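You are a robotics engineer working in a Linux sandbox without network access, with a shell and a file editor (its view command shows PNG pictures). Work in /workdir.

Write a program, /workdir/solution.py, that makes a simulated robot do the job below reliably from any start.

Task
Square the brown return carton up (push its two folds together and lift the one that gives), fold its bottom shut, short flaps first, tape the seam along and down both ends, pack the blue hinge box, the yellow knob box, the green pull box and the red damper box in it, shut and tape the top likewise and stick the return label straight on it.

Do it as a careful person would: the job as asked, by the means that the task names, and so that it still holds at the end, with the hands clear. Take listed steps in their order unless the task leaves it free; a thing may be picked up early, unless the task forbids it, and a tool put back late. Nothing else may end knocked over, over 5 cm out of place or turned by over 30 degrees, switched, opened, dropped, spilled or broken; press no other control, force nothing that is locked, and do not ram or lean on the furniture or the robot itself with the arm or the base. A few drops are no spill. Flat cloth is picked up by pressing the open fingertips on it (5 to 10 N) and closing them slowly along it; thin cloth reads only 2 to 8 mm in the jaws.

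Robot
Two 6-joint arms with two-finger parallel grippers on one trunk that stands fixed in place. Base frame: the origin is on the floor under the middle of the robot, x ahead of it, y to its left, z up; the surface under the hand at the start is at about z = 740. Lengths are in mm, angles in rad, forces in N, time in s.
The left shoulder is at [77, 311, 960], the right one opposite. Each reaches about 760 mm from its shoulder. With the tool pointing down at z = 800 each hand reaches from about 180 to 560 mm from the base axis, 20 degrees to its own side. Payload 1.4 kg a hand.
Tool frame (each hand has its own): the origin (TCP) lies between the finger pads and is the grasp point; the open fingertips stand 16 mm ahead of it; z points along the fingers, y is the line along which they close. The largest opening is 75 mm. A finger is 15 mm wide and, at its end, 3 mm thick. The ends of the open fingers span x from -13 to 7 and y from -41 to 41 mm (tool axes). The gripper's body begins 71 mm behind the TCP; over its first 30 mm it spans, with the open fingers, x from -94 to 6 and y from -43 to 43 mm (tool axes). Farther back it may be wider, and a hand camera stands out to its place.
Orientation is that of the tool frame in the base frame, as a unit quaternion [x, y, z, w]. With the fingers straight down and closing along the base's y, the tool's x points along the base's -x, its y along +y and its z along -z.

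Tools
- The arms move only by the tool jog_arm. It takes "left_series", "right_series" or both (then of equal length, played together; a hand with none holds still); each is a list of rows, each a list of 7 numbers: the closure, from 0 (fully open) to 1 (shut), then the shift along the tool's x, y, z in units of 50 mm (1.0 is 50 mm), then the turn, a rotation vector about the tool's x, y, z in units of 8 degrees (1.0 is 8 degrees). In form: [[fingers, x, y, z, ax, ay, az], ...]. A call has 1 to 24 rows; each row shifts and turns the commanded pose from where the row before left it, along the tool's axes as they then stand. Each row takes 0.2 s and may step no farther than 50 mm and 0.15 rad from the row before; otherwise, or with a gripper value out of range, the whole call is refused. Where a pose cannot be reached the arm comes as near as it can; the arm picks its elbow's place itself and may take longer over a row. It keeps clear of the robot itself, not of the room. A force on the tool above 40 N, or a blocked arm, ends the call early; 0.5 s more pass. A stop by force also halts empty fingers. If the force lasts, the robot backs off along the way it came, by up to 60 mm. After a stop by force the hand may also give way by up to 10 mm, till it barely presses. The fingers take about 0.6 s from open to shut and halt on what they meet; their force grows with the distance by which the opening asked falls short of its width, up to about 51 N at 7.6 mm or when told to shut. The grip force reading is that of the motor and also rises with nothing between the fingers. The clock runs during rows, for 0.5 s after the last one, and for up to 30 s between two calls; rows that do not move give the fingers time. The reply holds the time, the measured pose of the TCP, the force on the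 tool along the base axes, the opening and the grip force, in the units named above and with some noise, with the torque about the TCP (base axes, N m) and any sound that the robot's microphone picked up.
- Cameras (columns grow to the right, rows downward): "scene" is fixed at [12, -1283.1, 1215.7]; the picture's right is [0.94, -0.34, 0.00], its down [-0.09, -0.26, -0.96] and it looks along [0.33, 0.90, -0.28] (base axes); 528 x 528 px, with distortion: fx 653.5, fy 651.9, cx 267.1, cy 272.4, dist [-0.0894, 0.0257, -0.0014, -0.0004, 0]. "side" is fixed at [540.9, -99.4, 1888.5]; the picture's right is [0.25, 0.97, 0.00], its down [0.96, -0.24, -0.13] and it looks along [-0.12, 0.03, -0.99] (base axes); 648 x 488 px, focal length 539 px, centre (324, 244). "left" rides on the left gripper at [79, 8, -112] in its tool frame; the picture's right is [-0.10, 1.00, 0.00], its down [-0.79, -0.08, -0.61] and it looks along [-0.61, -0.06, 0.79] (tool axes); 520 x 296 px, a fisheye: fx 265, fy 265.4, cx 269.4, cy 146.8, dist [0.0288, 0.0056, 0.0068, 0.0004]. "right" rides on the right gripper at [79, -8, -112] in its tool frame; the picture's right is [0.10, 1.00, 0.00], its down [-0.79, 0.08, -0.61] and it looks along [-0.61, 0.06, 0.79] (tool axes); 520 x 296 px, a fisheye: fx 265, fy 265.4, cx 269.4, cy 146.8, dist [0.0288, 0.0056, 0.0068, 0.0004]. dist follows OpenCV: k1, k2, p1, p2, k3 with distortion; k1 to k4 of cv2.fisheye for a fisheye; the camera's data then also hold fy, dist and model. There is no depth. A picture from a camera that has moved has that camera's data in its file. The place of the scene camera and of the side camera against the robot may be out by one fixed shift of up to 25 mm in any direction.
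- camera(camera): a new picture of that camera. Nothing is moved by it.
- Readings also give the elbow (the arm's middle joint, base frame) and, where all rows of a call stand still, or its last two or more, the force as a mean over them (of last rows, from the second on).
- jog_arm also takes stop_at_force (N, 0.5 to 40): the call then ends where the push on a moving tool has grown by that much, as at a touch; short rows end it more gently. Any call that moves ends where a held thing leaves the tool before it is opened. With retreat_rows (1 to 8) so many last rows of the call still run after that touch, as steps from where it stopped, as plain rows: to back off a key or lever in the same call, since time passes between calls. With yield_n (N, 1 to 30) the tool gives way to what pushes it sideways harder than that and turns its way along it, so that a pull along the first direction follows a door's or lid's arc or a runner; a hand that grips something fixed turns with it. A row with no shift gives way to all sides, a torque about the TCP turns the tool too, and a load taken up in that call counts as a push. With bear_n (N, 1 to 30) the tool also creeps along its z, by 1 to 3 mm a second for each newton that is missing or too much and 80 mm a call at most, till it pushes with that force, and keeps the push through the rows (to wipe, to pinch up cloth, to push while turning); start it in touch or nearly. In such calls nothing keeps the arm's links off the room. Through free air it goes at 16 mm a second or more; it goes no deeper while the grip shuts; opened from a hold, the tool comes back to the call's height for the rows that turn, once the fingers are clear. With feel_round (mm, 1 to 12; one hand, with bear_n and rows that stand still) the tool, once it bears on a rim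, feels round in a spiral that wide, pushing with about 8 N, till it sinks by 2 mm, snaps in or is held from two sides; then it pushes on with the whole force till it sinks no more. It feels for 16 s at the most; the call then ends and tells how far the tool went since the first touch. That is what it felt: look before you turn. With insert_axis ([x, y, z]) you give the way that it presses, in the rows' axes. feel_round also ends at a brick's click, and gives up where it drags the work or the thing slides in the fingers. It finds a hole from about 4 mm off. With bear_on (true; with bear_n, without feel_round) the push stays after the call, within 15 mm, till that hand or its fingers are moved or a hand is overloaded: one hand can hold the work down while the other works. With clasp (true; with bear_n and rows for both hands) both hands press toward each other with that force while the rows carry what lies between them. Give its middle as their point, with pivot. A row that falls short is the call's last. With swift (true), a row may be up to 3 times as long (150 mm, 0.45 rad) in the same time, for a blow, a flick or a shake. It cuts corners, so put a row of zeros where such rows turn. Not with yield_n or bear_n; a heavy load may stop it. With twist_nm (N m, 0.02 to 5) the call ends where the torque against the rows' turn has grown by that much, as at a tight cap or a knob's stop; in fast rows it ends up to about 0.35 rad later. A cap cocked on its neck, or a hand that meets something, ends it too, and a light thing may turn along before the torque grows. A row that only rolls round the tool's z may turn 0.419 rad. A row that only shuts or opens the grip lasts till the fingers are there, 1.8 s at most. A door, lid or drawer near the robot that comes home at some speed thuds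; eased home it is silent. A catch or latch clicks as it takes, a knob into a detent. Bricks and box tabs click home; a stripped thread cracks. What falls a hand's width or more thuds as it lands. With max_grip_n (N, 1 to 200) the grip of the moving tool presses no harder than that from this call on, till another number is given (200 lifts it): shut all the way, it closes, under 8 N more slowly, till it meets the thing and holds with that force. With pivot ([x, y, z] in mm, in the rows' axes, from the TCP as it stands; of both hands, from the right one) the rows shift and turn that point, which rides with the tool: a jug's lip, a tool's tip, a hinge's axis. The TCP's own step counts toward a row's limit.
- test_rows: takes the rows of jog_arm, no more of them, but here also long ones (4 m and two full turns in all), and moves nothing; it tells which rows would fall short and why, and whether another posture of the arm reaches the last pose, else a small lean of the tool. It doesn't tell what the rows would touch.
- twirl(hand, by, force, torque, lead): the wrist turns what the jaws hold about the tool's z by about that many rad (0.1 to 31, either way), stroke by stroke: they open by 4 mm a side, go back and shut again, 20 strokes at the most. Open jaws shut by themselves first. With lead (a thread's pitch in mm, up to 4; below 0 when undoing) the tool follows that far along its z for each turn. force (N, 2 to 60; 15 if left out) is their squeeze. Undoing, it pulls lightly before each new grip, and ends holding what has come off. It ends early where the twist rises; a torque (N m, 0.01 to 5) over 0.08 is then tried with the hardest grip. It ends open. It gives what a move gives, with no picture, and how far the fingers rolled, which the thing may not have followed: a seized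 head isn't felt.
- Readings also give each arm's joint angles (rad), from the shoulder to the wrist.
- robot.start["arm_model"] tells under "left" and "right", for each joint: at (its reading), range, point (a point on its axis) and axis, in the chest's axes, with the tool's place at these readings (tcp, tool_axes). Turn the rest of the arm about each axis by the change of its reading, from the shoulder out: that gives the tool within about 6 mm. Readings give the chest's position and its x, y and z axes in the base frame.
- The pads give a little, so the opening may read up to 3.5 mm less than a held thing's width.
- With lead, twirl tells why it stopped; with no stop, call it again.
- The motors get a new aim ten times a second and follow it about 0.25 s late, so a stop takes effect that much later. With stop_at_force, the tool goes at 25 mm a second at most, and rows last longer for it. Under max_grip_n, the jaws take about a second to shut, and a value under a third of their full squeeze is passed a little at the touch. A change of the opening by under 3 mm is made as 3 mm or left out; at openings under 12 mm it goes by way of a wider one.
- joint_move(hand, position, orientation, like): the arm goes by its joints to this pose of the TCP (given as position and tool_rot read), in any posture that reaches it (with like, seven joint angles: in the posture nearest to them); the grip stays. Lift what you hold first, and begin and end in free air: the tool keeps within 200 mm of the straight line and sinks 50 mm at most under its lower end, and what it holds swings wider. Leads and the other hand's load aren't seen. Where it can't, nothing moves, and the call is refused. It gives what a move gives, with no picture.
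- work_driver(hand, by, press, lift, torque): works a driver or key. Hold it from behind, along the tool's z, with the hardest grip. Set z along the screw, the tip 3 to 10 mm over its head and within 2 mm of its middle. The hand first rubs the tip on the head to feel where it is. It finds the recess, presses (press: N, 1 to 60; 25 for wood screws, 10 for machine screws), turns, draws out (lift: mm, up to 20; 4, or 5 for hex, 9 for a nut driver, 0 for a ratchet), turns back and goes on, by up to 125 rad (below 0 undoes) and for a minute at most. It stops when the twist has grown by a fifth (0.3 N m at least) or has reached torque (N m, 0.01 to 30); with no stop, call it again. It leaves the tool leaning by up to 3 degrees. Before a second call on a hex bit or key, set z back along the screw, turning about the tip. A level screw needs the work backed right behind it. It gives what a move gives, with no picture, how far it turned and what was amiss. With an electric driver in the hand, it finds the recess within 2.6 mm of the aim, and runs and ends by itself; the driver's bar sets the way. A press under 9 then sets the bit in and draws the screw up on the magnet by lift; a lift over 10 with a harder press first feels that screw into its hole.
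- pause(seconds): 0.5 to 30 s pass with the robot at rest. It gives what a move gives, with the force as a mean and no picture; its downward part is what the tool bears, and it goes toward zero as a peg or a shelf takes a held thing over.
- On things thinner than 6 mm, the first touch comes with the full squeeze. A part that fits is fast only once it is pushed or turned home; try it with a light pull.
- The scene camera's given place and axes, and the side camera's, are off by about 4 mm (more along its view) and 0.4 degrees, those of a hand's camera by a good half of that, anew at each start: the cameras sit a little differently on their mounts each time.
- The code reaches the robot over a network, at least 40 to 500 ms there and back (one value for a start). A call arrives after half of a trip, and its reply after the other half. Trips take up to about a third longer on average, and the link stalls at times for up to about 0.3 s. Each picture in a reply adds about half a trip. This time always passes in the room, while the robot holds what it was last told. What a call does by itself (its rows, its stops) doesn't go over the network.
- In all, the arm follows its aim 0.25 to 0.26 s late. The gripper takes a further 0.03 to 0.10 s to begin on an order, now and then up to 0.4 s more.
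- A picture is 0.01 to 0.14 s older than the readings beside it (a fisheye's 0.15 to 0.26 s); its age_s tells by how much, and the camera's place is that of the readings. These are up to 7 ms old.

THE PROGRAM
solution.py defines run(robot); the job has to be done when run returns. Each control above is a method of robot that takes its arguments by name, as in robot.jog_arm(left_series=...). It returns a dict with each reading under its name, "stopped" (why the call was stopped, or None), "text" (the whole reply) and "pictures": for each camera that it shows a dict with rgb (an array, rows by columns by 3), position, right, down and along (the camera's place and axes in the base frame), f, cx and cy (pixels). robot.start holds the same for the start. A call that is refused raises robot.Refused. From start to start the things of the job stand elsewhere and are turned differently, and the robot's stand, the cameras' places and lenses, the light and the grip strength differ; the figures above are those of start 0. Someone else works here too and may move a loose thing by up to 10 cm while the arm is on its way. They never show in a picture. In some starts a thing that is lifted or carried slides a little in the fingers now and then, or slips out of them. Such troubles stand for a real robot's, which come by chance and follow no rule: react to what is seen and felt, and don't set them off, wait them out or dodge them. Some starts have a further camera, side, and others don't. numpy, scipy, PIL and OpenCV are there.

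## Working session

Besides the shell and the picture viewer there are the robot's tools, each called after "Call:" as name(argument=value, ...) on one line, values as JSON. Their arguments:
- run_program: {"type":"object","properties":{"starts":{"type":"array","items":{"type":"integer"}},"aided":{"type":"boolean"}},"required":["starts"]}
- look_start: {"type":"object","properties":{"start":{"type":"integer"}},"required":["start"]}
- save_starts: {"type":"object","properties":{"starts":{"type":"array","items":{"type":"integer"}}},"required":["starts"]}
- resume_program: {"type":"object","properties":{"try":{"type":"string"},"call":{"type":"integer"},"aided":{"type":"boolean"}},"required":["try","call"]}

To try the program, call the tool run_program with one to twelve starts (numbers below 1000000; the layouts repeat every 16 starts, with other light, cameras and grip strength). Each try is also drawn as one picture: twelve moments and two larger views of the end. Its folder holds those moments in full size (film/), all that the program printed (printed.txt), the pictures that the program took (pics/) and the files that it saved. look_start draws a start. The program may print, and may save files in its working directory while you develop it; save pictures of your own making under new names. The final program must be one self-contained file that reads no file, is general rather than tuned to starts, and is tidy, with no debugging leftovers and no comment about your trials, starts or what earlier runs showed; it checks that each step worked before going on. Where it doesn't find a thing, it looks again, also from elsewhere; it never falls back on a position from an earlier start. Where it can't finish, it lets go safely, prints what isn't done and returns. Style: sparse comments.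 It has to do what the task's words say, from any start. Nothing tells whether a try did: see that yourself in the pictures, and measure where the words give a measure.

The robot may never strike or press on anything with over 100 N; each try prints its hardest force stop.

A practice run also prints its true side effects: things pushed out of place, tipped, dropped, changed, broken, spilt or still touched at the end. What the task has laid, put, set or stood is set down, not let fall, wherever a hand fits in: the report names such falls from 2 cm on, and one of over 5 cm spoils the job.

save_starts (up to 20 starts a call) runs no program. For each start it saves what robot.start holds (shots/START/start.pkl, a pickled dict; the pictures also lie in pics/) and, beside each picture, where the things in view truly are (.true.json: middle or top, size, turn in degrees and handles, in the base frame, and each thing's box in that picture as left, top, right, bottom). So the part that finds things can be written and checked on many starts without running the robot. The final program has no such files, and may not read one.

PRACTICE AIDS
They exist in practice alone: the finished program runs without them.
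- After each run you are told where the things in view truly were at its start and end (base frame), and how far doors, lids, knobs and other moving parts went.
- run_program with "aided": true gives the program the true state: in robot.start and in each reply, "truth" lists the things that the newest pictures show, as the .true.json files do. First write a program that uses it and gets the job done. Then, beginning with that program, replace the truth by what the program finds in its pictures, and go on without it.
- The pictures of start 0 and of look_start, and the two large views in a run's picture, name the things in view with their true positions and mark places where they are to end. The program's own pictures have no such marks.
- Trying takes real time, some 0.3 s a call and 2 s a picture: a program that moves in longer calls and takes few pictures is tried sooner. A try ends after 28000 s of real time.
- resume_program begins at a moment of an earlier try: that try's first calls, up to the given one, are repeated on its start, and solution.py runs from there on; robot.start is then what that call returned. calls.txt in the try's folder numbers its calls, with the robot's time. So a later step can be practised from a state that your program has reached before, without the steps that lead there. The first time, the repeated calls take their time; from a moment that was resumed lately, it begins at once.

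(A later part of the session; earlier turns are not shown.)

```bash
cd /workdir; for s in 41 32 47 36 39; do echo "=== $s"; grep -E "TROUBLE|AGAIN|MISS|Error|leant|blocked|force|held thing|hub|thud" runs/095_start$s/log.txt | cut -c1-230 | head -16; done
```

```text
=== 41
[303 600s] AGAIN the result does not hold
[432 832s] hub 8819 0.06
[815 1400s] TROUBLE a place is out of the left arm's reach ['pack', 'handle', '<lambda>', 'take_box', 'travel']
[840 1438s] AGAIN a place is out of the left arm's reach
[899 1527s] MISS the blue has moved
[916 1550s] MISS the blue has moved
[998 1665s] TROUBLE the blue is not to be seen ['pack', 'handle', '<lambda>', 'get_ready', 'find']
[1023 1703s] AGAIN the blue is not to be seen
[1081 1802s] TROUBLE the blue is not to be seen ['pack', 'handle', '<lambda>', 'get_ready', 'find']
[1106 1840s] AGAIN the blue is not to be seen
[1139 1892s] MISS the blue has moved
[1156 1914s] MISS the blue has moved
[1198 1971s] MISS the blue has moved
[1215 1992s] MISS the blue has moved
[1232 2015s] MISS the blue has moved
[1254 2046s] MISS the blue box was missed
=== 32
[277 478s] MISS the carton has moved
[497 920s] hub 7724 0.1
[519 946s] stopped in row 1 (right hand): the arm was blocked; the commanded pose is now the measured one heard: snap
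[520 946s] TROUBLE stopped in row 1 (right hand): the arm was blocked; the commanded pose is now the measured one ['<lambda>', 'tape', 'first_leg', 'roll', 'follow', 'play']
[556 1008s] AGAIN stopped in row 1 (right hand): the arm was blocked; the commanded pose is now the measured one
[588 1060s] hub 8386 0.11
[604 1080s] stopped in row 1 (right hand): the arm was blocked; the commanded pose is now the measured one
[605 1080s] TROUBLE stopped in row 1 (right hand): the arm was blocked; the commanded pose is now the measured one ['<lambda>', 'tape', 'first_leg', 'roll', 'follow', 'play']
[640 1141s] AGAIN stopped in row 1 (right hand): the arm was blocked; the commanded pose is now the measured one
[672 1184s] hub 8593 0.11
[689 1205s] stopped in row 1 (right hand): the arm was blocked; the commanded pose is now the measured one
[690 1205s] TROUBLE stopped in row 1 (right hand): the arm was blocked; the commanded pose is now the measured one ['<lambda>', 'tape', 'first_leg', 'roll', 'follow', 'play']
[728 1268s] AGAIN stopped in row 1 (right hand): the arm was blocked; the commanded pose is now the measured one
[758 1314s] stopped in row 1 (right hand): the arm was blocked; the commanded pose is now the measured one
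[763 1318s] stopped in row 1 (right hand): the arm was blocked; the commanded pose is now the measured one
[770 1324s] stopped in row 1 (right hand): the arm was blocked; the commanded pose is now the measured one
=== 47
[181 304s] MISS the carton has moved
[400 720s] stopped in row 1 (right hand): the arm was blocked; the commanded pose is now the measured one
[404 724s] stopped in row 1 (right hand): the arm was blocked; the commanded pose is now the measured one
[411 729s] stopped in row 1 (right hand): the arm was blocked; the commanded pose is now the measured one
[412 729s] TROUBLE stopped in row 1 (right hand): the arm was blocked; the commanded pose is now the measured one ['<lambda>', 'tape', 'start_tape', 'handle', 'raise_gun', 'travel']
[444 782s] AGAIN stopped in row 1 (right hand): the arm was blocked; the commanded pose is now the measured one
[471 826s] stopped in row 1 (right hand): the arm was blocked; the commanded pose is now the measured one
[475 829s] stopped in row 1 (right hand): the arm was blocked; the commanded pose is now the measured one
[483 835s] stopped in row 1 (right hand): the arm was blocked; the commanded pose is now the measured one
[484 835s] TROUBLE stopped in row 1 (right hand): the arm was blocked; the commanded pose is now the measured one ['<lambda>', 'tape', 'start_tape', 'handle', 'raise_gun', 'travel']
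[516 888s] AGAIN stopped in row 1 (right hand): the arm was blocked; the commanded pose is now the measured one
[542 923s] stopped in row 1 (right hand): the arm was blocked; the commanded pose is now the measured one
[547 927s] stopped in row 1 (right hand): the arm was blocked; the commanded pose is now the measured one
[554 932s] stopped in row 1 (right hand): the arm was blocked; the commanded pose is now the measured one
[555 932s] TROUBLE stopped in row 1 (right hand): the arm was blocked; the commanded pose is now the measured one ['<lambda>', 'tape', 'start_tape', 'handle', 'raise_gun', 'travel']
[587 982s] AGAIN stopped in row 1 (right hand): the arm was blocked; the commanded pose is now the measured one
=== 36
[138 247s] stopped in row 3 (right hand): the force on the tool passed its limit at 42 N (the readings are from after the stop); the commanded pose is now the measured one
[139 247s] TROUBLE stopped in row 3 (right hand): the force on the tool passed its limit at 42 N (the readings are from after the stop); the commanded pose is now the measured one ['park_gun', 'move_gun', 'handle', 'work', 'lay_gu
[152 271s] AGAIN stopped in row 3 (right hand): the force on the tool passed its limit at 42 N (the readings are from after the stop); the commanded pose is now the measured one
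[176 313s] stopped in row 3 (right hand): the force on the tool passed its limit at 46 N (the readings are from after the stop); the commanded pose is now the measured one
[177 313s] TROUBLE stopped in row 3 (right hand): the force on the tool passed its limit at 46 N (the readings are from after the stop); the commanded pose is now the measured one ['park_gun', 'move_gun', 'handle', 'work', 'lay_gu
[190 337s] AGAIN stopped in row 3 (right hand): the force on the tool passed its limit at 46 N (the readings are from after the stop); the commanded pose is now the measured one
[212 375s] stopped in row 3 (right hand): the force on the tool passed its limit at 45 N (the readings are from after the stop); the commanded pose is now the measured one
[213 375s] TROUBLE stopped in row 3 (right hand): the force on the tool passed its limit at 45 N (the readings are from after the stop); the commanded pose is now the measured one ['park_gun', 'move_gun', 'handle', 'work', 'lay_gu
[226 398s] AGAIN stopped in row 3 (right hand): the force on the tool passed its limit at 45 N (the readings are from after the stop); the commanded pose is now the measured one
[250 439s] stopped in row 3 (right hand): the force on the tool passed its limit at 42 N (the readings are from after the stop); the commanded pose is now the measured one
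[251 439s] TROUBLE stopped in row 3 (right hand): the force on the tool passed its limit at 42 N (the readings are from after the stop); the commanded pose is now the measured one ['park_gun', 'move_gun', 'handle', 'work', 'lay_gu
[264 462s] AGAIN stopped in row 3 (right hand): the force on the tool passed its limit at 42 N (the readings are from after the stop); the commanded pose is now the measured one
prog.Trouble: stopped in row 3 (right hand): the force on the tool passed its limit at 42 N (the readings are from after the stop); the commanded pose is now the measured one
=== 39
[384 767s] hub 7452 0.07
[569 1032s] MISS the green has moved
[764 1400s] stopped in row 6 (left hand): the held thing left the tool; the commanded pose is now the measured one
[764 1400s] MISS stopped in row 6 (left hand): the held thing left the tool; the commanded pose is now the measured one
[903 1629s] stopped in row 9 (left hand): the held thing left the tool; the commanded pose is now the measured one heard: thud
[904 1629s] MISS stopped in row 9 (left hand): the held thing left the tool; the commanded pose is now the measured one
[1209 2175s] hub 7924 0.08
[1300 2282s] stopped in row 1 (left hand): the arm was blocked (arm near the other arm); the commanded pose is now the measured one left hand out of reach, approached as far as the arm can: row 1 (row 1: the arm would meet the oth
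[1301 2282s] TROUBLE stopped in row 1 (left hand): the arm was blocked (arm near the other arm); the commanded pose is now the measured one ['<lambda>', 'tape', 'end_tape', 'roll', 'follow', 'play']
[1337 2349s] AGAIN stopped in row 1 (left hand): the arm was blocked (arm near the other arm); the commanded pose is now the measured one
[1459 2560s] hub 8094 0.06
[1551 2668s] stopped in row 1 (left hand): the arm was blocked (arm near the other arm); the commanded pose is now the measured one left hand out of reach, approached as far as the arm can: row 1 (row 1: the arm would meet the oth
[1552 2668s] TROUBLE stopped in row 1 (left hand): the arm was blocked (arm near the other arm); the commanded pose is now the measured one ['<lambda>', 'tape', 'end_tape', 'roll', 'follow', 'play']
```

```bash
cd /workdir; sed -n '/^\[49[0-9] /,/^\[521 /p' runs/095_start32/log.txt | cut -c1-220; echo; sed -n '/^\[39[0-9] /,/^\[412 /p' runs/095_start47/log.txt | cut -c1-220;  echo; sed -n '/^\[12[0-9] /,/^\[140 /p' runs/095_start36/log.txt | cut -c1-220; echo; sed -n '/^\[1209 /,/^\[1340 /p' runs/095_start39/log.txt | cut -c1-250; tail -12 runs/095_start39/log.txt | cut -c1-200
```

```text
[497 920s] hub 7724 0.1
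[500 929s] flattened l [417 -75 913] miss [ 9 -6  8] [-2 -1  0] F [-1  2 20] o 37
[501 929s]  carton [ 353 -102  866] yaw -84 tilt 90 | bb 90 bt 2 fb 90 ft 1 lb 94 lw 92 rb 94 rw 92 | red tape gun [ 453 -307 1099] -76.0 93
[515 942s]  heard: rip
[517 944s]  heard: rip
[519 946s] stopped in row 1 (right hand): the arm was blocked; the commanded pose is now the measured one heard: snap
[519 946s]   at r [ 19 -24 145 -29 102 -11] p [ 444 -215 1070] told [ 442 -211 1092] sent [ 431 -177 1188] F [ 0  0 -3] o 22
[520 946s]  carton [ 355 -106  866] yaw -84 tilt 90 | bb 81 bt 2 fb 80 lb 94 lw 92 rb 94 rw 92
[520 946s] TROUBLE stopped in row 1 (right hand): the arm was blocked; the commanded pose is now the measured one ['<lambda>', 'tape', 'first_leg', 'roll', 'follow', 'play']
[556 1008s] shell [428 -88   7   0  56  91  55  95] err [-1  1  1  0  3 -3  1  1] q58
[556 1008s] AGAIN stopped in row 1 (right hand): the arm was blocked; the commanded pose is now the measured one
[556 1008s] off [-5.4 -2.9  1.6]
[568 1034s] found gun [ 313 -403  -80] err [-2 -1  0] q84
[571 1040s] found gun hover [ 316 -407  -80] err [ 0 -4  0] q81
[574 1044s] gun r [ 288 -351  761] miss [-1  0  1] [0 0 0] F [0 0 0] o 22
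[588 1060s] hub 8386 0.11
[591 1069s] flattened l [418 -71 913] miss [ 8 -7  7] [-2 -1  0] F [-2  2 21] o 38
[592 1069s]  carton [353 -98 866] yaw -84 tilt 90 | bb 91 bt 1 fb 90 lb 95 lw 90 rb 94 rw 90 | red tape gun [ 454 -305 1097] -77.0 92
[604 1080s] stopped in row 1 (right hand): the arm was blocked; the commanded pose is now the measured one
[604 1080s]   at r [ 19 -20 151 -37 103 -11] p [ 445 -215 1038] told [ 443 -210 1059] sent [ 433 -174 1152] F [ 0  0 -3] o 22
[605 1080s]  carton [ 356 -103  866] yaw -84 tilt 90 | bb 81 bt 1 fb 80 lb 94 lw 90 rb 94 rw 90
[605 1080s] TROUBLE stopped in row 1 (right hand): the arm was blocked; the commanded pose is now the measured one ['<lambda>', 'tape', 'first_leg', 'roll', 'follow', 'play']
[640 1141s] shell [430 -89   6  -1  56  94  56  95] err [-1  0  0  0  3  1  2  1] q58
[640 1141s] AGAIN stopped in row 1 (right hand): the arm was blocked; the commanded pose is now the measured one
[640 1141s] off [-3.4 -3.5  1.3]
[652 1159s] found gun [ 310 -406  -81] err [-3 -2  0] q81
[655 1164s] found gun hover [ 313 -410  -81] err [ 0 -5  0] q82
[658 1168s] gun r [ 285 -353  761] miss [-1  0  1] [0 0 0] F [-1  1  1] o 22
[672 1184s] hub 8593 0.11
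[675 1192s] flattened l [421 -71 913] miss [ 8 -8  8] [-2 -2  0] F [-2  3 20] o 37
[676 1192s]  carton [354 -97 866] yaw -84 tilt 90 | bb 91 bt 1 fb 90 lb 94 lw 89 rb 94 rw 89 | red tape gun [ 456 -305 1105] -76.0 93
[689 1205s] stopped in row 1 (right hand): the arm was blocked; the commanded pose is now the measured one
[689 1205s]   at r [ 19 -20 151 -37 103 -11] p [ 446 -217 1038] told [ 444 -213 1060] sent [ 435 -175 1153] F [ 1  0 -3] o 22
[690 1205s]  carton [ 357 -102  866] yaw -84 tilt 90 | bb 82 bt 1 fb 81 lb 94 lw 89 rb 94 rw 89
[690 1205s] TROUBLE stopped in row 1 (right hand): the arm was blocked; the commanded pose is now the measured one ['<lambda>', 'tape', 'first_leg', 'roll', 'follow', 'play']
[728 1268s] shell [431 -89   5  -2  56  94  56  94] err [-2  0 -1  0  3  0  3  0] q64
[728 1268s] AGAIN stopped in row 1 (right hand): the arm was blocked; the commanded pose is now the measured one
[728 1268s] off [-2.6 -4.3  0.3]
[740 1286s] found gun [ 307 -409  -80] err [-3 -2  0] q77
[743 1294s] found gun hover [ 309 -411  -81] err [-1 -3 -1] q83
[746 1298s] gun r [ 283 -357  763] miss [-2  1 -1] [0 0 0] F [-1  0  1] o 22
[758 1314s] stopped in row 1 (right hand): the arm was blocked; the commanded pose is now the measured one
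[758 1314s]   at r [  6 -27 138 -20  89 -19] p [ 453 -271 1117] told [ 451 -268 1140] sent [ 442 -269 1222] F [ 0 -1 -4] o 22
[759 1314s]  carton [356 -94 866] yaw -84 tilt 90 | bb 53 bt 1 fb 53 lb 94 lw 87 rb 94 rw 87
[763 1318s] stopped in row 1 (right hand): the arm was blocked; the commanded pose is now the measured one
[763 1318s]   at r [  6 -27 139 -18  89 -18] p [ 450 -271 1095] told [ 449 -267 1117] sent [ 444 -269 1207] F [ 0  0 -3] o 22
[764 1318s]  carton [356 -94 866] yaw -84 tilt 90 | bb 53 bt 1 fb 53 lb 94 lw 87 rb 94 rw 87
[770 1324s] stopped in row 1 (right hand): the arm was blocked; the commanded pose is now the measured one
[770 1324s]   at r [  6 -26 140 -14  89 -17] p [ 446 -271 1074] told [ 447 -267 1096] sent [ 448 -269 1181] F [-1  0 -4] o 22
[771 1324s]  carton [356 -94 866] yaw -84 tilt 90 | bb 53 bt 1 fb 53 lb 94 lw 87 rb 94 rw 87
[771 1324s] TROUBLE stopped in row 1 (right hand): the arm was blocked; the commanded pose is now the measured one ['<lambda>', 'tape', 'start_tape', 'handle', 'raise_gun', 'travel']
[806 1384s] shell [431 -89   6  -2  57  95  56  93] err [-1  0  0  0  3  1  3 -1] q69
[806 1384s] AGAIN stopped in row 1 (right hand): the arm was blocked; the commanded pose is now the measured one
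[806 1384s] Traceback (most recent call last):
  File "/workdir/dev.py", line 84, in guard
    try: f(job)
         ~^^^^^
  File "solution.py", line 3, in main
    def main(b): b.take(b.robot.start); b.work()
                                        ~~~~~~^^
  File "/workdir/aid.py", line 6, in work
    s.attempt(*f)
    ~~~~~~~~~^^^^
  File "/workdir/prog.py", line 1978, in attempt
    raise Trouble(reason)
prog.Trouble: stopped in row 1 (right hand): the arm was blocked; the commanded pose is now the measured one


[390 708s] gun r [ 300 -353  763] miss [-1  0 -1] [0 0 0] F [1 0 0] o 22
[400 720s] stopped in row 1 (right hand): the arm was blocked; the commanded pose is now the measured one
[400 720s]   at r [  6 -24 138 -14  90 -26] p [ 453 -279 1077] told [ 457 -274 1105] sent [ 457 -271 1181] F [ 0  0 -3] o 22
[401 720s]  carton [353 -93 866] yaw -83 tilt 90 | bb 53 fb 54 ft 2 lb 93 lw 90 rb 93 rw 90
[404 724s] stopped in row 1 (right hand): the arm was blocked; the commanded pose is now the measured one
[404 724s]   at r [  7 -23 139 -11  90 -21] p [ 446 -274 1048] told [ 451 -268 1075] sent [ 457 -268 1154] F [ 0  0 -4] o 22
[405 724s]  carton [353 -93 866] yaw -83 tilt 90 | bb 53 fb 54 ft 2 lb 93 lw 90 rb 93 rw 90
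[411 729s] stopped in row 1 (right hand): the arm was blocked; the commanded pose is now the measured one
[411 729s]   at r [  7 -23 140  -9  89 -19] p [ 440 -269 1035] told [ 446 -264 1061] sent [ 456 -264 1140] F [ 0  0 -4] o 22
[412 729s]  carton [353 -93 866] yaw -83 tilt 90 | bb 53 fb 54 ft 2 lb 93 lw 90 rb 93 rw 90

[125 224s] found gun [ 470 -122    8] err [-1 -1  0] q71
[128 230s] found gun hover [ 473 -123    8] err [ 1 -2 -1] q74
[132 236s] gun r [ 408 -149  760] miss [0 1 2] [0 0 0] F [0 0 0] o 22
[138 247s] stopped in row 3 (right hand): the force on the tool passed its limit at 42 N (the readings are from after the stop); the commanded pose is now the measured one
[138 247s]   at r [ -2   8 137  29 103  79] p [ 317 -308  814] told [ 327 -311  812] sent [ 318 -307  759] F [-2  0  3] o 22
[139 247s]  carton [367 209 742] yaw -94 tilt 0 | lw 2 rw 2
[139 247s] TROUBLE stopped in row 3 (right hand): the force on the tool passed its limit at 42 N (the readings are from after the stop); the commanded pose is now the measured one ['park_gun', 'move_gun', 'handle', 'work
[152 271s] AGAIN stopped in row 3 (right hand): the force on the tool passed its limit at 42 N (the readings are from after the stop); the commanded pose is now the measured one
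[152 271s] park [ 330. -360.  769.] -80.0
[164 290s] found gun [ 460 -125    9] err [1 1 0] q52
[167 297s] found gun hover [ 459 -125    9] err [ 1  0 -1] q76
[171 303s] gun r [ 396 -152  762] miss [1 0 0] [0 0 0] F [2 0 0] o 22
[176 313s] stopped in row 3 (right hand): the force on the tool passed its limit at 46 N (the readings are from after the stop); the commanded pose is now the measured one
[176 313s]   at r [ -2   8 136  32 101  79] p [ 315 -301  819] told [ 325 -304  817] sent [ 319 -307  773] F [-3  1  4] o 22
[177 313s]  carton [367 209 742] yaw -94 tilt 0 | lw 2 rw 2
[177 313s] TROUBLE stopped in row 3 (right hand): the force on the tool passed its limit at 46 N (the readings are from after the stop); the commanded pose is now the measured one ['park_gun', 'move_gun', 'handle', 'work
[190 337s] AGAIN stopped in row 3 (right hand): the force on the tool passed its limit at 46 N (the readings are from after the stop); the commanded pose is now the measured one
[190 337s] park [ 330. -360.  769.] -80.0
[202 355s] found gun [ 447 -127   10] err [-1  1  0] q71
[205 360s] found gun hover [ 448 -130   10] err [ 1 -2 -1] q75
[207 365s] gun r [ 386 -156  763] miss [-1  0 -1] [0 0 0] F [0 0 3] o 22
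[212 375s] stopped in row 3 (right hand): the force on the tool passed its limit at 45 N (the readings are from after the stop); the commanded pose is now the measured one
[212 375s]   at r [ -2   8 136  32 101  79] p [ 314 -300  819] told [ 325 -303  817] sent [ 319 -307  773] F [-2  1  3] o 22
[213 375s]  carton [367 209 742] yaw -94 tilt 0 | lw 2 rw 2
[213 375s] TROUBLE stopped in row 3 (right hand): the force on the tool passed its limit at 45 N (the readings are from after the stop); the commanded pose is now the measured one ['park_gun', 'move_gun', 'handle', 'work
[226 398s] AGAIN stopped in row 3 (right hand): the force on the tool passed its limit at 45 N (the readings are from after the stop); the commanded pose is now the measured one
[226 398s] park [ 330. -360.  769.] -80.0
[238 417s] found gun [ 431 -131   11] err [-2  0  0] q75
[241 422s] found gun hover [ 435 -132   10] err [ 2 -2 -1] q75
[245 429s] gun r [ 368 -160  760] miss [2 0 2] [0 0 0] F [1 0 0] o 22
[250 439s] stopped in row 3 (right hand): the force on the tool passed its limit at 42 N (the readings are from after the stop); the commanded pose is now the measured one
[250 439s]   at r [ -2   9 136  31 101  79] p [ 316 -302  815] told [ 326 -305  813] sent [ 319 -307  773] F [-2  1  4] o 22
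[251 439s]  carton [367 209 742] yaw -94 tilt 0 | lw 2 rw 2
[251 439s] TROUBLE stopped in row 3 (right hand): the force on the tool passed its limit at 42 N (the readings are from after the stop); the commanded pose is now the measured one ['park_gun', 'move_gun', 'handle', 'work
[264 462s] AGAIN stopped in row 3 (right hand): the force on the tool passed its limit at 42 N (the readings are from after the stop); the commanded pose is now the measured one
[264 462s] Traceback (most recent call last):
  File "/workdir/dev.py", line 84, in guard
    try: f(job)
         ~^^^^^
  File "solution.py", line 3, in main
    def main(b): b.take(b.robot.start); b.work()
                                        ~~~~~~^^
  File "/workdir/aid.py", line 6, in work
    s.attempt(*f)
    ~~~~~~~~~^^^^
  File "/workdir/prog.py", line 1978, in attempt
    raise Trouble(reason)
prog.Trouble: stopped in row 3 (right hand): the force on the tool passed its limit at 42 N (the readings are from after the stop); the commanded pose is now the measured one


[1209 2175s] hub 7924 0.08
[1212 2184s] flattened l [422 -67 838] miss [14 -5 10] [-2 -3  1] F [-2  2 21] o 37
[1213 2184s]  carton [512 -73 792] yaw -83 tilt 90 | bb 90 bt 90 fb 90 ft 90 lb 90 lt 90 lw 90 rb 90 rt 94 rw 90 | red tape gun [ 462 -300 1097] -74.8 93
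[1226 2198s]  heard: rip
[1229 2201s]  heard: snap, rip
[1230 2202s]  heard: rip
[1233 2206s]  heard: rip
[1233 2206s] roller [   0 -121  -17] [-126  -17   80  -90    6] [-2.2 -0.3  1.6] [0. 0. 0.]
[1246 2219s]  heard: rip
[1250 2223s] roller [ -3 -96   7] [-94  12  78   0  12] [-1.   0.1  0. ] [0. 0. 0.]
[1252 2225s]  heard: rip
[1253 2226s]  heard: rip
[1253 2226s] roller [ -2 -73   8] [-70  12  70   0  12] [-1.  1.  0.] [0. 0. 0.]
[1257 2236s]  heard: rip
[1259 2238s]  heard: rip
[1261 2240s]  heard: rip
[1263 2242s]  heard: rip
[1265 2244s]  heard: rip
[1268 2247s]  heard: rip
[1270 2249s]  heard: rip
[1272 2251s]  heard: rip
[1274 2253s]  heard: rip
[1284 2263s] roller [  0 130   0] [130   0  15  90   0] [ 0.1 -0.4 -0.8] [0. 0. 0.]
[1286 2265s] roller [  0 131  -8] [130 -10  15  90   0] [ 0.2 -0.6 -1.1] [0. 0. 0.]
[1286 2265s] hold [-0. 20.  0.] [ 70 -12 -71]
[1288 2272s]  left hand out of reach, approached as far as the arm can: row 3 (row 3: the arm would meet the other arm; short by 8.0 mm and 0.0 rad)
[1289 2273s]  left hand out of reach, approached as far as the arm can: row 1 (row 1: the arm would meet the other arm; short by 38.0 mm and 0.087 rad)
[1290 2274s]  left hand out of reach, approached as far as the arm can: row 1 (row 1: the arm would meet the other arm; short by 32.0 mm and 0.087 rad)
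[1291 2275s]  left hand out of reach, approached as far as the arm can: row 1 (row 1: the arm would meet the other arm; short by 48.0 mm and 0.14 rad)
[1292 2276s]  left hand out of reach, approached as far as the arm can: row 1 (row 1: the arm would meet the other arm; short by 48.0 mm and 0.14 rad)
[1292 2276s] hold l [436 -61 856] miss [-1  0 -8] [0 0 0] F [0 0 0] o 0
[1293 2276s]  carton [512 -73 792] yaw -83 tilt 90 | bb 90 bt 90 fb 90 ft 90 lb 90 lt 90 lw 90 rb 90 rt 94 rw 90 | red tape gun [402 164 929] -83.8 91
[1295 2278s]  left hand out of reach, approached as far as the arm can: row 1 (row 1: the arm would meet the other arm; short by 32.0 mm and 0.087 rad) right hand out of reach, approached as far as the arm can: row 1 (row 1: the arm would meet the ot
[1296 2279s]  left hand out of reach, approached as far as the arm can: row 1 (row 1: the arm would meet the other arm; short by 35.0 mm and 0.105 rad) right hand out of reach, approached as far as the arm can: row 1 (row 1: the arm would meet the ot
[1297 2280s]  left hand out of reach, approached as far as the arm can: row 1 (row 1: the arm would meet the other arm; short by 36.0 mm and 0.105 rad) right hand out of reach, approached as far as the arm can: row 1 (row 1: the arm would meet the ot
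[1298 2281s]  left hand out of reach, approached as far as the arm can: row 1 (row 1: the arm would meet the other arm; short by 37.0 mm and 0.105 rad) right hand out of reach, approached as far as the arm can: row 1 (row 1: the arm would meet the ot
[1299 2282s]  left hand out of reach, approached as far as the arm can: row 1 (row 1: the arm would meet the other arm; short by 26.0 mm and 0.087 rad) right hand out of reach, approached as far as the arm can: row 1 (row 1: the arm would meet the ot
[1300 2282s] stopped in row 1 (left hand): the arm was blocked (arm near the other arm); the commanded pose is now the measured one left hand out of reach, approached as far as the arm can: row 1 (row 1: the arm would meet the other arm; short by 24.
[1300 2282s]   at l [-52  34  95  17  63 -33] p [422 -54 861] told [424 -78 884] sent [386 -30 807] F [1 1 1] o 0
[1301 2282s]  carton [512 -73 792] yaw -83 tilt 90 | bb 90 bt 90 fb 90 ft 90 lb 90 lt 90 lw 90 rb 90 rt 94 rw 90
[1301 2282s] TROUBLE stopped in row 1 (left hand): the arm was blocked (arm near the other arm); the commanded pose is now the measured one ['<lambda>', 'tape', 'end_tape', 'roll', 'follow', 'play']
[1304 2286s]  left hand out of reach, approached as far as the arm can: row 1 (row 1: the arm would meet the other arm; short by 11.0 mm and 0.0 rad)
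[1306 2288s]  right hand out of reach, approached as far as the arm can: row 1 (row 1: the arm would meet the other arm; short by 39.0 mm and 0.052 rad)
[1311 2303s]  heard: snap
[1337 2349s] shell [438 -83   8   0  60  95  92 100] err [  2   1   1   0 -30   5   1   6] q62
[1337 2349s] AGAIN stopped in row 1 (left hand): the arm was blocked (arm near the other arm); the commanded pose is now the measured one
[1337 2349s] off [5.6 1.3 3.2]
[1345 2366s] shifted l [422  27 823] miss [ 2  1 -1] [0 0 0] F [-2  4  1] o 0
[1345 2366s] shifted r [ 442 -196  820] miss [ 1 -3  2] [-1  0  0] F [ 2 -3 -2] o 0
[1366 2401s] shell [438 -82   8   1  95  95  91  97] err [1 1 1 0 5 5 1 3] q73
[1366 2401s] off [4.8 2.4 2.7]
[1374 2417s] shifted l [421  27 823] miss [ 3  1 -1] [0 0 1] F [-1  4  0] o 0
[1374 2417s] shifted r [ 441 -195  820] miss [ 2 -3  2] [-1  0  0] F [ 2 -4 -1] o 0
[1395 2454s] shell [439 -82   8   0  96  94  92  99] err [2 1 1 0 5 4 1 5] q72
[1395 2454s] off [6.  2.5 3.3]
[1403 2470s] shifted l [421  28 824] miss [ 2  0 -2] [0 0 1] F [-2  5  2] o 0
[1403 2470s] shifted r [ 443 -195  821] miss [ 0 -3  1] [-1  0  0] F [ 2 -3  0] o 0
[1424 2508s] shell [439 -82   7   1  99  95  96  94] err [2 0 0 0 9 5 5 0] q75
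[1424 2508s] off [5.8 2.7 2.3]
[1436 2527s] found gun [ 322 -403  -81] err [1 1 0] q80
[1440 2537s] found gun hover [ 323 -406  -81] err [ 2 -3  0] q80
[1444 2543s] gun r [ 298 -350  762] miss [-2 -1  0] [0 0 0] F [0 1 0] o 22
[1459 2560s] hub 8094 0.06
[1462 2570s] flattened l [422 -58 838] miss [ 16 -14  10] [-4 -3  0] F [-2  3 22] o 37
[1463 2570s]  carton [512 -72 792] yaw -83 tilt 90 | bb 90 bt 90 fb 90 ft 90 lb 90 lt 90 lw 90 rb 90 rt 94 rw 90 | red tape gun [ 463 -301 1097] -74.8 93
[1476 2583s]  heard: rip
[1479 2586s]  heard: snap, rip
[1480 2587s]  heard: rip
[1483 2590s]  heard: rip
[1483 2590s] roller [   0 -120  -16] [-126  -17   80  -90    6] [-0.8 -0.1  0.3] [0. 0. 0.]
[1497 2605s]  heard: rip
[1500 2608s] roller [ -3 -95   6] [-93  12  78   0  12] [0.9 0.4 0. ] [0. 0. 0.]
[1501 2609s]  heard: rip
[1503 2611s]  heard: rip
[1503 2611s] roller [ -2 -71   7] [-70  12  70   0  12] [1.4 0.8 0. ] [0. 0. 0.]
[1507 2620s]  heard: rip
[1509 2622s]  heard: rip
[1511 2624s]  heard: rip
[1513 2626s]  heard: rip
[1516 2629s]  heard: rip
[1518 2631s]  heard: rip
[1520 2633s]  heard: rip
[1522 2635s]  heard: rip
[1524 2637s]  heard: rip
[1534 2648s] roller [  0 130   1] [130   0  15  90   0] [ 0.6 -0.6 -0.9] [0. 0. 0.]
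[1536 2650s] roller [  0 131 -10] [130 -10  15  90   0] [ 0.6 -0.7 -1.1] [0. 0. 0.]
[1536 2650s] hold [-0. 20.  0.] [ 70 -12 -71]
[1538 2656s]  left hand out of reach, approached as far as the arm can: row 3 (row 3: the arm would meet the other arm; short by 11.0 mm and 0.0 rad)
[1539 2658s]  left hand out of reach, approached as far as the arm can: row 1 (row 1: the arm would meet the other arm; short by 44.0 mm and 0.07 rad)
[1540 2659s]  left hand out of reach, approached as far as the arm can: row 1 (row 1: the arm would meet the other arm; short by 34.0 mm and 0.07 rad)
[1541 2660s]  left hand out of reach, approached as far as the arm can: row 1 (row 1: the arm would meet the other arm; short by 47.0 mm and 0.122 rad)
[1542 2660s]  left hand out of reach, approached as far as the arm can: row 1 (row 1: the arm would meet the other arm; short by 46.0 mm and 0.105 rad)
[1542 2660s] hold l [432 -61 863] miss [  4  -1 -15] [0 0 0] F [-1  1  0] o 0
[1543 2660s]  carton [512 -72 792] yaw -83 tilt 90 | bb 90 bt 90 fb 90 ft 90 lb 90 lt 90 lw 90 rb 90 rt 94 rw 90 | red tape gun [405 165 928] -83.8 91
[1545 2662s]  left hand out of reach, approached as far as the arm can: row 1 (row 1: the arm would meet the other arm; short by 46.0 mm and 0.105 rad) right hand out of reach, approached as far as the arm can: row 1 (row 1: the arm would meet the ot
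[1546 2663s]  left hand out of reach, approached as far as the arm can: row 1 (row 1: the arm would meet the other arm; short by 48.0 mm and 0.122 rad) right hand out of reach, approached as far as the arm can: row 1 (row 1: the arm would meet the ot
[1547 2664s]  left hand out of reach, approached as far as the arm can: row 1 (row 1: the arm would meet the other arm; short by 34.0 mm and 0.087 rad) right hand out of reach, approached as far as the arm can: row 1 (row 1: the arm would meet the ot
[1548 2665s]  left hand out of reach, approached as far as the arm can: row 1 (row 1: the arm would meet the other arm; short by 24.0 mm and 0.07 rad) right hand out of reach, approached as far as the arm can: row 1 (row 1: the arm would meet the oth
[1549 2666s]  left hand out of reach, approached as far as the arm can: row 1 (row 1: the arm would meet the other arm; short by 39.0 mm and 0.105 rad) right hand out of reach, approached as far as the arm can: row 1 (row 1: the arm would meet the ot
[1550 2667s]  left hand out of reach, approached as far as the arm can: row 1 (row 1: the arm would meet the other arm; short by 39.0 mm and 0.087 rad) right hand out of reach, approached as far as the arm can: row 1 (row 1: the arm would meet the ot
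[1551 2668s] stopped in row 1 (left hand): the arm was blocked (arm near the other arm); the commanded pose is now the measured one left hand out of reach, approached as far as the arm can: row 1 (row 1: the arm would meet the other arm; short by 25.
[1551 2668s]   at l [-52  33  94  19  62 -33] p [420 -54 866] told [422 -78 889] sent [412 -50 823] F [0 0 0] o 0
[1552 2668s]  carton [512 -72 792] yaw -83 tilt 90 | bb 90 bt 90 fb 90 ft 90 lb 90 lt 90 lw 90 rb 90 rt 94 rw 90
[1552 2668s] TROUBLE stopped in row 1 (left hand): the arm was blocked (arm near the other arm); the commanded pose is now the measured one ['<lambda>', 'tape', 'end_tape', 'roll', 'follow', 'play']
[1555 2672s]  left hand out of reach, approached as far as the arm can: row 1 (row 1: the arm would meet the other arm; short by 11.0 mm and 0.0 rad)
[1557 2674s]  right hand out of reach, approached as far as the arm can: row 1 (row 1: the arm would meet the other arm; short by 34.0 mm and 0.052 rad)
[1558 2675s] le "/workdir/prog.py", line 1974, in attempt
    self.find_carton(self.stance)
    ~~~~~~~~~~~~~~~~^^^^^^^^^^^^^
  File "/workdir/prog.py", line 1104, in find_carton
    self.views = self.each(self.arms, lambda arm: self.circle(arm, middle, count, near, near + 110, steep))
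                 ~~~~~~~~~^^^^^^^^^^^^^^^^^^^^^^^^^^^^^^^^^^^^^^^^^^^^^^^^^^^^^^^^^^^^^^^^^^^^^^^^^^^^^^^^^
  File "/workdir/prog.py", line 933, in each
    self.rest(self.other(arm))
    ~~~~~~~~~^^^^^^^^^^^^^^^^^
  File "/workdir/prog.py", line 889, in rest
    self.travel(arm, aim)
    ~~~~~~~~~~~^^^^^^^^^^
  File "/workdir/prog.py", line 493, in travel
    path, rows = self.route(arm, arm.joints(aim), skip), []
                 ~~~~~~~~~~^^^^^^^^^^^^^^^^^^^^^^^^^^^^
  File "/workdir/prog.py", line 483, in route
    raise Trouble(f'the {arm.name} arm finds no free way')
prog.Trouble: the right arm finds no free way

    self.rest(self.other(arm))
    ~~~~~~~~~^^^^^^^^^^^^^^^^^
  File "/workdir/prog.py", line 889, in rest
    self.travel(arm, aim)
    ~~~~~~~~~~~^^^^^^^^^^
  File "/workdir/prog.py", line 493, in travel
    path, rows = self.route(arm, arm.joints(aim), skip), []
                 ~~~~~~~~~~^^^^^^^^^^^^^^^^^^^^^^^^^^^^
  File "/workdir/prog.py", line 483, in route
    raise Trouble(f'the {arm.name} arm finds no free way')
prog.Trouble: the right arm finds no free way
```

```bash
cd /workdir; sed -n '/CHECKPOINT green/,$p' runs/095_start41/log.txt | cut -c1-170 | head -50;  sed -n '/CHECKPOINT taped/,/CHECKPOINT cleared/p' runs/095_start41/log.txt | cut -c1-170 | grep -E "blue"
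```

```text
[787 1364s] CHECKPOINT green
[787 1364s] off [-0.6  5.1 -0.7]
[800 1380s] found blue [478 760  93] err [-23 253  89] q32
[815 1400s] found blue [502 514 170] err [  1   7 -13] q45
[815 1400s] blue [502 514 759] 170 (array([   0,    0, -100]), True)
[815 1400s] TROUBLE a place is out of the left arm's reach ['pack', 'handle', '<lambda>', 'take_box', 'travel']
[840 1438s] shell [409  34   6  -1   3  -1   2   1] err [ 0 -1  0  0  2  0  1  2] q76
[840 1438s] AGAIN a place is out of the left arm's reach
[840 1438s] off [-2.2  4.7 -0.6]
[853 1457s] found blue [497 510  -4] err [-4  3 -8] q36
[868 1474s] found blue [500 513 174] err [-1  6 -9] q40
[896 1521s] found blue [508 531 146] err [  7  24 -37] q44
[896 1521s] blue [508 531 759] 146 (array([   0,    0, -100]), True)
[899 1527s] found blue hover [497 516 168] err [ -4   9 -16] q49
[899 1527s] MISS the blue has moved
[913 1545s] found blue [500 514  -8] err [ -1   7 -12] q43
[913 1545s] blue [500 514 759] -8 (array([   0,    0, -100]), True)
[916 1550s] found blue hover [494 506  -1] err [-26   5 -13] q36
[916 1550s] MISS the blue has moved
[930 1567s] found blue [518 500  11] err [-2  0 -1] q56
[930 1567s] blue [518 500 759] 11 (array([   0,    0, -100]), False)
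[933 1572s] found blue hover [525 502  12] err [ 5  2 -1] q83
[936 1576s] over l [501 496 778] miss [ 8  3 10] [ 0 -1  0] F [ 2  2 -1] o 75
[937 1577s] down l [502 497 750] miss [7 2 8] [ 0 -1  0] F [ 5  2 -1] o 75
[938 1579s] box l [506 498 756] miss [3 1 2] [0 0 0] F [-3 -1  0] o 54
[955 1604s] found blue [505 486  23] err [ 14 -12   0] q34
[970 1622s] found blue [504 487  44] err [ 13 -11  21] q28
[998 1665s] found blue [485 499  22] err [-6  1 -1] q36
[998 1665s] TROUBLE the blue is not to be seen ['pack', 'handle', '<lambda>', 'get_ready', 'find']
[1023 1703s] shell [410  35   6  -1   3   1   2   0] err [1 0 0 1 2 2 1 1] q76
[1023 1703s] AGAIN the blue is not to be seen
[1023 1703s] off [-1.5  5.  -0.5]
[1036 1725s] found blue [493 513  15] err [ 2 15 -9] q35
[1051 1743s] found blue [498 502  18] err [ 7  4 -5] q38
[1081 1802s] found blue [517 508  24] err [26 11  0] q35
[1081 1802s] TROUBLE the blue is not to be seen ['pack', 'handle', '<lambda>', 'get_ready', 'find']
[1106 1840s] shell [410  36   6  -1   4   1   2   0] err [0 1 0 1 3 3 0 2] q77
[1106 1840s] AGAIN the blue is not to be seen
[1106 1840s] off [-1.5  6.  -0.5]
[1119 1861s] found blue [713 442  76] err [222 -56  53] q61
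[1119 1861s] blue [713 442 759] 76 None
[1119 1861s] rake 100 [ 82  -1 -57]
[1136 1886s] found blue [413 534  80] err [-78  36  56] q46
[1136 1886s] blue [413 534 759] 80 (array([   0,    0, -100]), True)
[1139 1892s] found blue hover [430 552  89] err [-59  52  67] q18
[1139 1892s] MISS the blue has moved
[1153 1910s] found blue [562 581  80] err [73 81 57] q43
[1153 1910s] blue [562 581 759] 80 (array([  9,  49, -87]), False)
[1156 1914s] found blue hover [556 602  76] err [36 81 64] q11
[1156 1914s] MISS the blue has moved
[614 1063s] found blue [592 523  73] err [ 1 -1 -1] q81
[614 1063s] blue [592 523 759] 73 (array([ 15,  48, -87]), False)
[617 1068s] found blue hover [591 527  74] err [0 3 0] q95
[639 1100s] found blue [505 487  45] err [ 15 -11  39] q35
[654 1117s] found blue [490 514 -14] err [  0  15 -21] q45
[654 1117s] blue [490 514 759] -14 (array([   0,    0, -100]), True)
```

```bash
cd /workdir; ls runs/095_start47 | grep -v -E "^(views|shot|ck)_"; sed -n '392,402p' runs/095_start47/calls.txt | cut -c1-400; grep survey runs/095_start*/log.txt | grep -v CHECK | cut -c1-260; sed -n '/^\[614 /,/^\[655 /p' runs/095_start41/log.txt | cut -c1-200
```

```text
calls.txt
film
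film.png
log.txt
pics
printed.txt
solution.py
392 709.1 s camera
393 711.4 s jog_arm
394 715.0 s jog_arm
395 715.9 s jog_arm
396 716.7 s jog_arm
397 717.5 s jog_arm
398 718.3 s jog_arm
399 719.2 s jog_arm
400 720.5 s jog_arm
401 720.6 s camera
402 721.5 s joint_move
runs/095_start32/log.txt:[113 157s] survey [-9  0  0] -0.0 gun [-2  0  0] q82 carton [ 0 -1 -1] q57 feeder [-2  0  1] q73 green [ 1  0 -1] q69 blue [0 1 0] q87 red [-1  0  0] q75 yellow [0 1 0] q63
runs/095_start34/log.txt:[113 148s] survey [-9  2  0] 0.2 gun [1 0 0] q76 carton [-1 -1  0] q54 feeder [3 0 0] q71 green [ 2 -1  0] q52 blue [-1  1  0] q66 red [ 0 -1  1] q75 yellow [1 1 0] q64
runs/095_start36/log.txt:[112 174s] survey [-10   2   0] 0.2 gun [0 0 0] q76 carton [0 0 0] q47 feeder [-140  455  -15] q20 green [0 0 1] q67 blue [0 0 0] q79 red [0 1 0] q68 yellow [ 0  0 -1] q69
runs/095_start39/log.txt:[112 173s] survey [-14   0   0] 0.2 gun [1 0 0] q84 carton [ 0 -1  0] q54 feeder [2 2 0] q76 green [1 0 0] q60 blue [0 0 0] q80 red [0 0 0] q76 yellow [-1  1  2] q65
runs/095_start40/log.txt:[113 142s] survey [7 0 0] 0.2 gun [0 1 0] q77 carton [-1 -1  0] q47 feeder [0 0 0] q76 green [1 0 1] q66 blue [0 0 0] q73 red [ 0  0 -1] q59 yellow [0 0 0] q69
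runs/095_start41/log.txt:[113 151s] survey [-5  0  0] 0.5 gun [0 0 0] q83 carton [ 0 -1  0] q58 feeder [0 0 0] q74 green [1 0 0] q65 blue [0 1 0] q74 red [0 1 0] q76 yellow [0 0 0] q68
runs/095_start46/log.txt:[113 193s] survey [-13   0   0] 0.1 gun [2 1 0] q82 carton [ 0 -1  0] q51 feeder [3 3 0] q74 green [1 0 0] q59 blue [0 0 0] q82 red [-1  1  1] q70 yellow [0 0 1] q62
runs/095_start47/log.txt:[112 151s] survey [-16  -2   0] 0.1 gun [-2  0  0] q79 carton [-1 -1  0] q52 feeder [-3  0  0] q73 green [2 0 0] q56 blue [0 1 0] q82 red [-1  0  0] q63 yellow [-1  0  0] q65
[614 1063s] found blue [592 523  73] err [ 1 -1 -1] q81
[614 1063s] blue [592 523 759] 73 (array([ 15,  48, -87]), False)
[617 1068s] found blue hover [591 527  74] err [0 3 0] q95
[620 1071s] over l [587 520 783] miss [2 0 3] [0 0 0] F [-3 -2  0] o 75
[621 1073s] down l [595 529 758] miss [-4 -3  0] [0 1 0] F [3 0 0] o 75
[622 1075s] box l [595 530 759] miss [-4 -3 -1] [-1  1  0] F [1 0 2] o 54
[639 1100s] found blue [505 487  45] err [ 15 -11  39] q35
[654 1117s] found blue [490 514 -14] err [  0  15 -21] q45
[654 1117s] blue [490 514 759] -14 (array([   0,    0, -100]), True)
[655 1119s] CHECKPOINT cleared
```

```bash
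cd /workdir; cat t10.py | head -40; cat sheet.py; ls runs/095_start41/views_06* runs/095_start36/views_01*; ls runs/095_start41/pics | sed -n '1,3p'
```

```text
from t8 import *
import sv
def views(run,pat,i=-1):
    d=pickle.load(open(sorted(glob.glob(f'/workdir/runs/{run}*/views_*{pat}.pkl'))[i],'rb')); return d
def fromdump(d):
    r=t7.R(); r.start=pickle.load(open('shots/0/start.pkl','rb')); b=Aid(r); b.say=lambda *a:print(*a)
    for k in ('T','room','places','table','carton'): setattr(b,k,d[k])
    return b
if __name__=='__main__':
    d=views('080_start24','survey'); b=fromdump(d); V=d['views']; print(b.T['label feeder']['centre'],b.T['label feeder']['yaw'],b.table.p,b.table.yaw, b.inside_table(b.T['label feeder']['centre']))
    for v in V: v.hide(b.blocks('feeder'))
    L=LOOKS['feeder']; m=mosaic(V,L.level,L.likeness)
    for v in V: v.hide([])
    rgb=np.dstack([mosaic(V,70,lambda t,i=i:np.exp((t@np.linalg.inv(TONES))[...,i])*150) for i in range(3)])
    sv.grid([rgb[::-1,::-1],(m*200+40*(b.inside_table(GRID)>-20))[::-1,::-1]],2,1.3)
import sys,glob,cv2,pickle,numpy as np
# sheet.py run cols scale [pattern...]
import os; os.path.exists("/workdir/v/a.png") and os.remove("/workdir/v/a.png")
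run=sorted(glob.glob('/workdir/runs/'+sys.argv[1].replace('L','')+'*'))[-1]; cols=int(sys.argv[2]); sc=float(sys.argv[3])
fs=[]
for p in sys.argv[4:] or ['']:
    fs+=sorted(glob.glob(f'{run}/film/{p[1:]}*.png')) if p.startswith('f') else sorted(glob.glob(f'{run}/shot_*{p}*.pkl'))
ims=[]
for f in fs:
    im=cv2.imread(f) if f.endswith('png') else pickle.load(open(f,'rb'))['rgb'][:,:,::-1].copy()
    im=cv2.resize(im,None,fx=sc,fy=sc,interpolation=cv2.INTER_CUBIC if sc>1 else cv2.INTER_AREA)
    cv2.putText(im,f.split('/')[-1].replace('shot_','')[:-4],(3,15),0,.5,(0,255,0),2); ims.append(im)
rows=[]
for i in range(0,len(ims),cols):
    r=ims[i:i+cols]; H=max(x.shape[0] for x in r)
    rows.append(np.hstack([np.pad(x,((0,H-x.shape[0]),(0,0),(0,0))) for x in r]))
W=max(r.shape[1] for r in rows)
cv2.imwrite('/workdir/v/a.png',np.vstack([np.pad(r,((0,0),(0,W-r.shape[1]),(0,0))) for r in rows]))
runs/095_start36/views_0112_survey.pkl
runs/095_start36/views_0125_gun.pkl
runs/095_start36/views_0128_gun_hover.pkl
runs/095_start36/views_0164_gun.pkl
runs/095_start36/views_0167_gun_hover.pkl
runs/095_start41/views_0602_green.pkl
runs/095_start41/views_0614_blue.pkl
runs/095_start41/views_0617_blue_hover.pkl
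runs/095_start41/views_0639_blue.pkl
runs/095_start41/views_0654_blue.pkl
runs/095_start41/views_0674_rim.pkl
000_left.json
000_left.png
000_right.json
```

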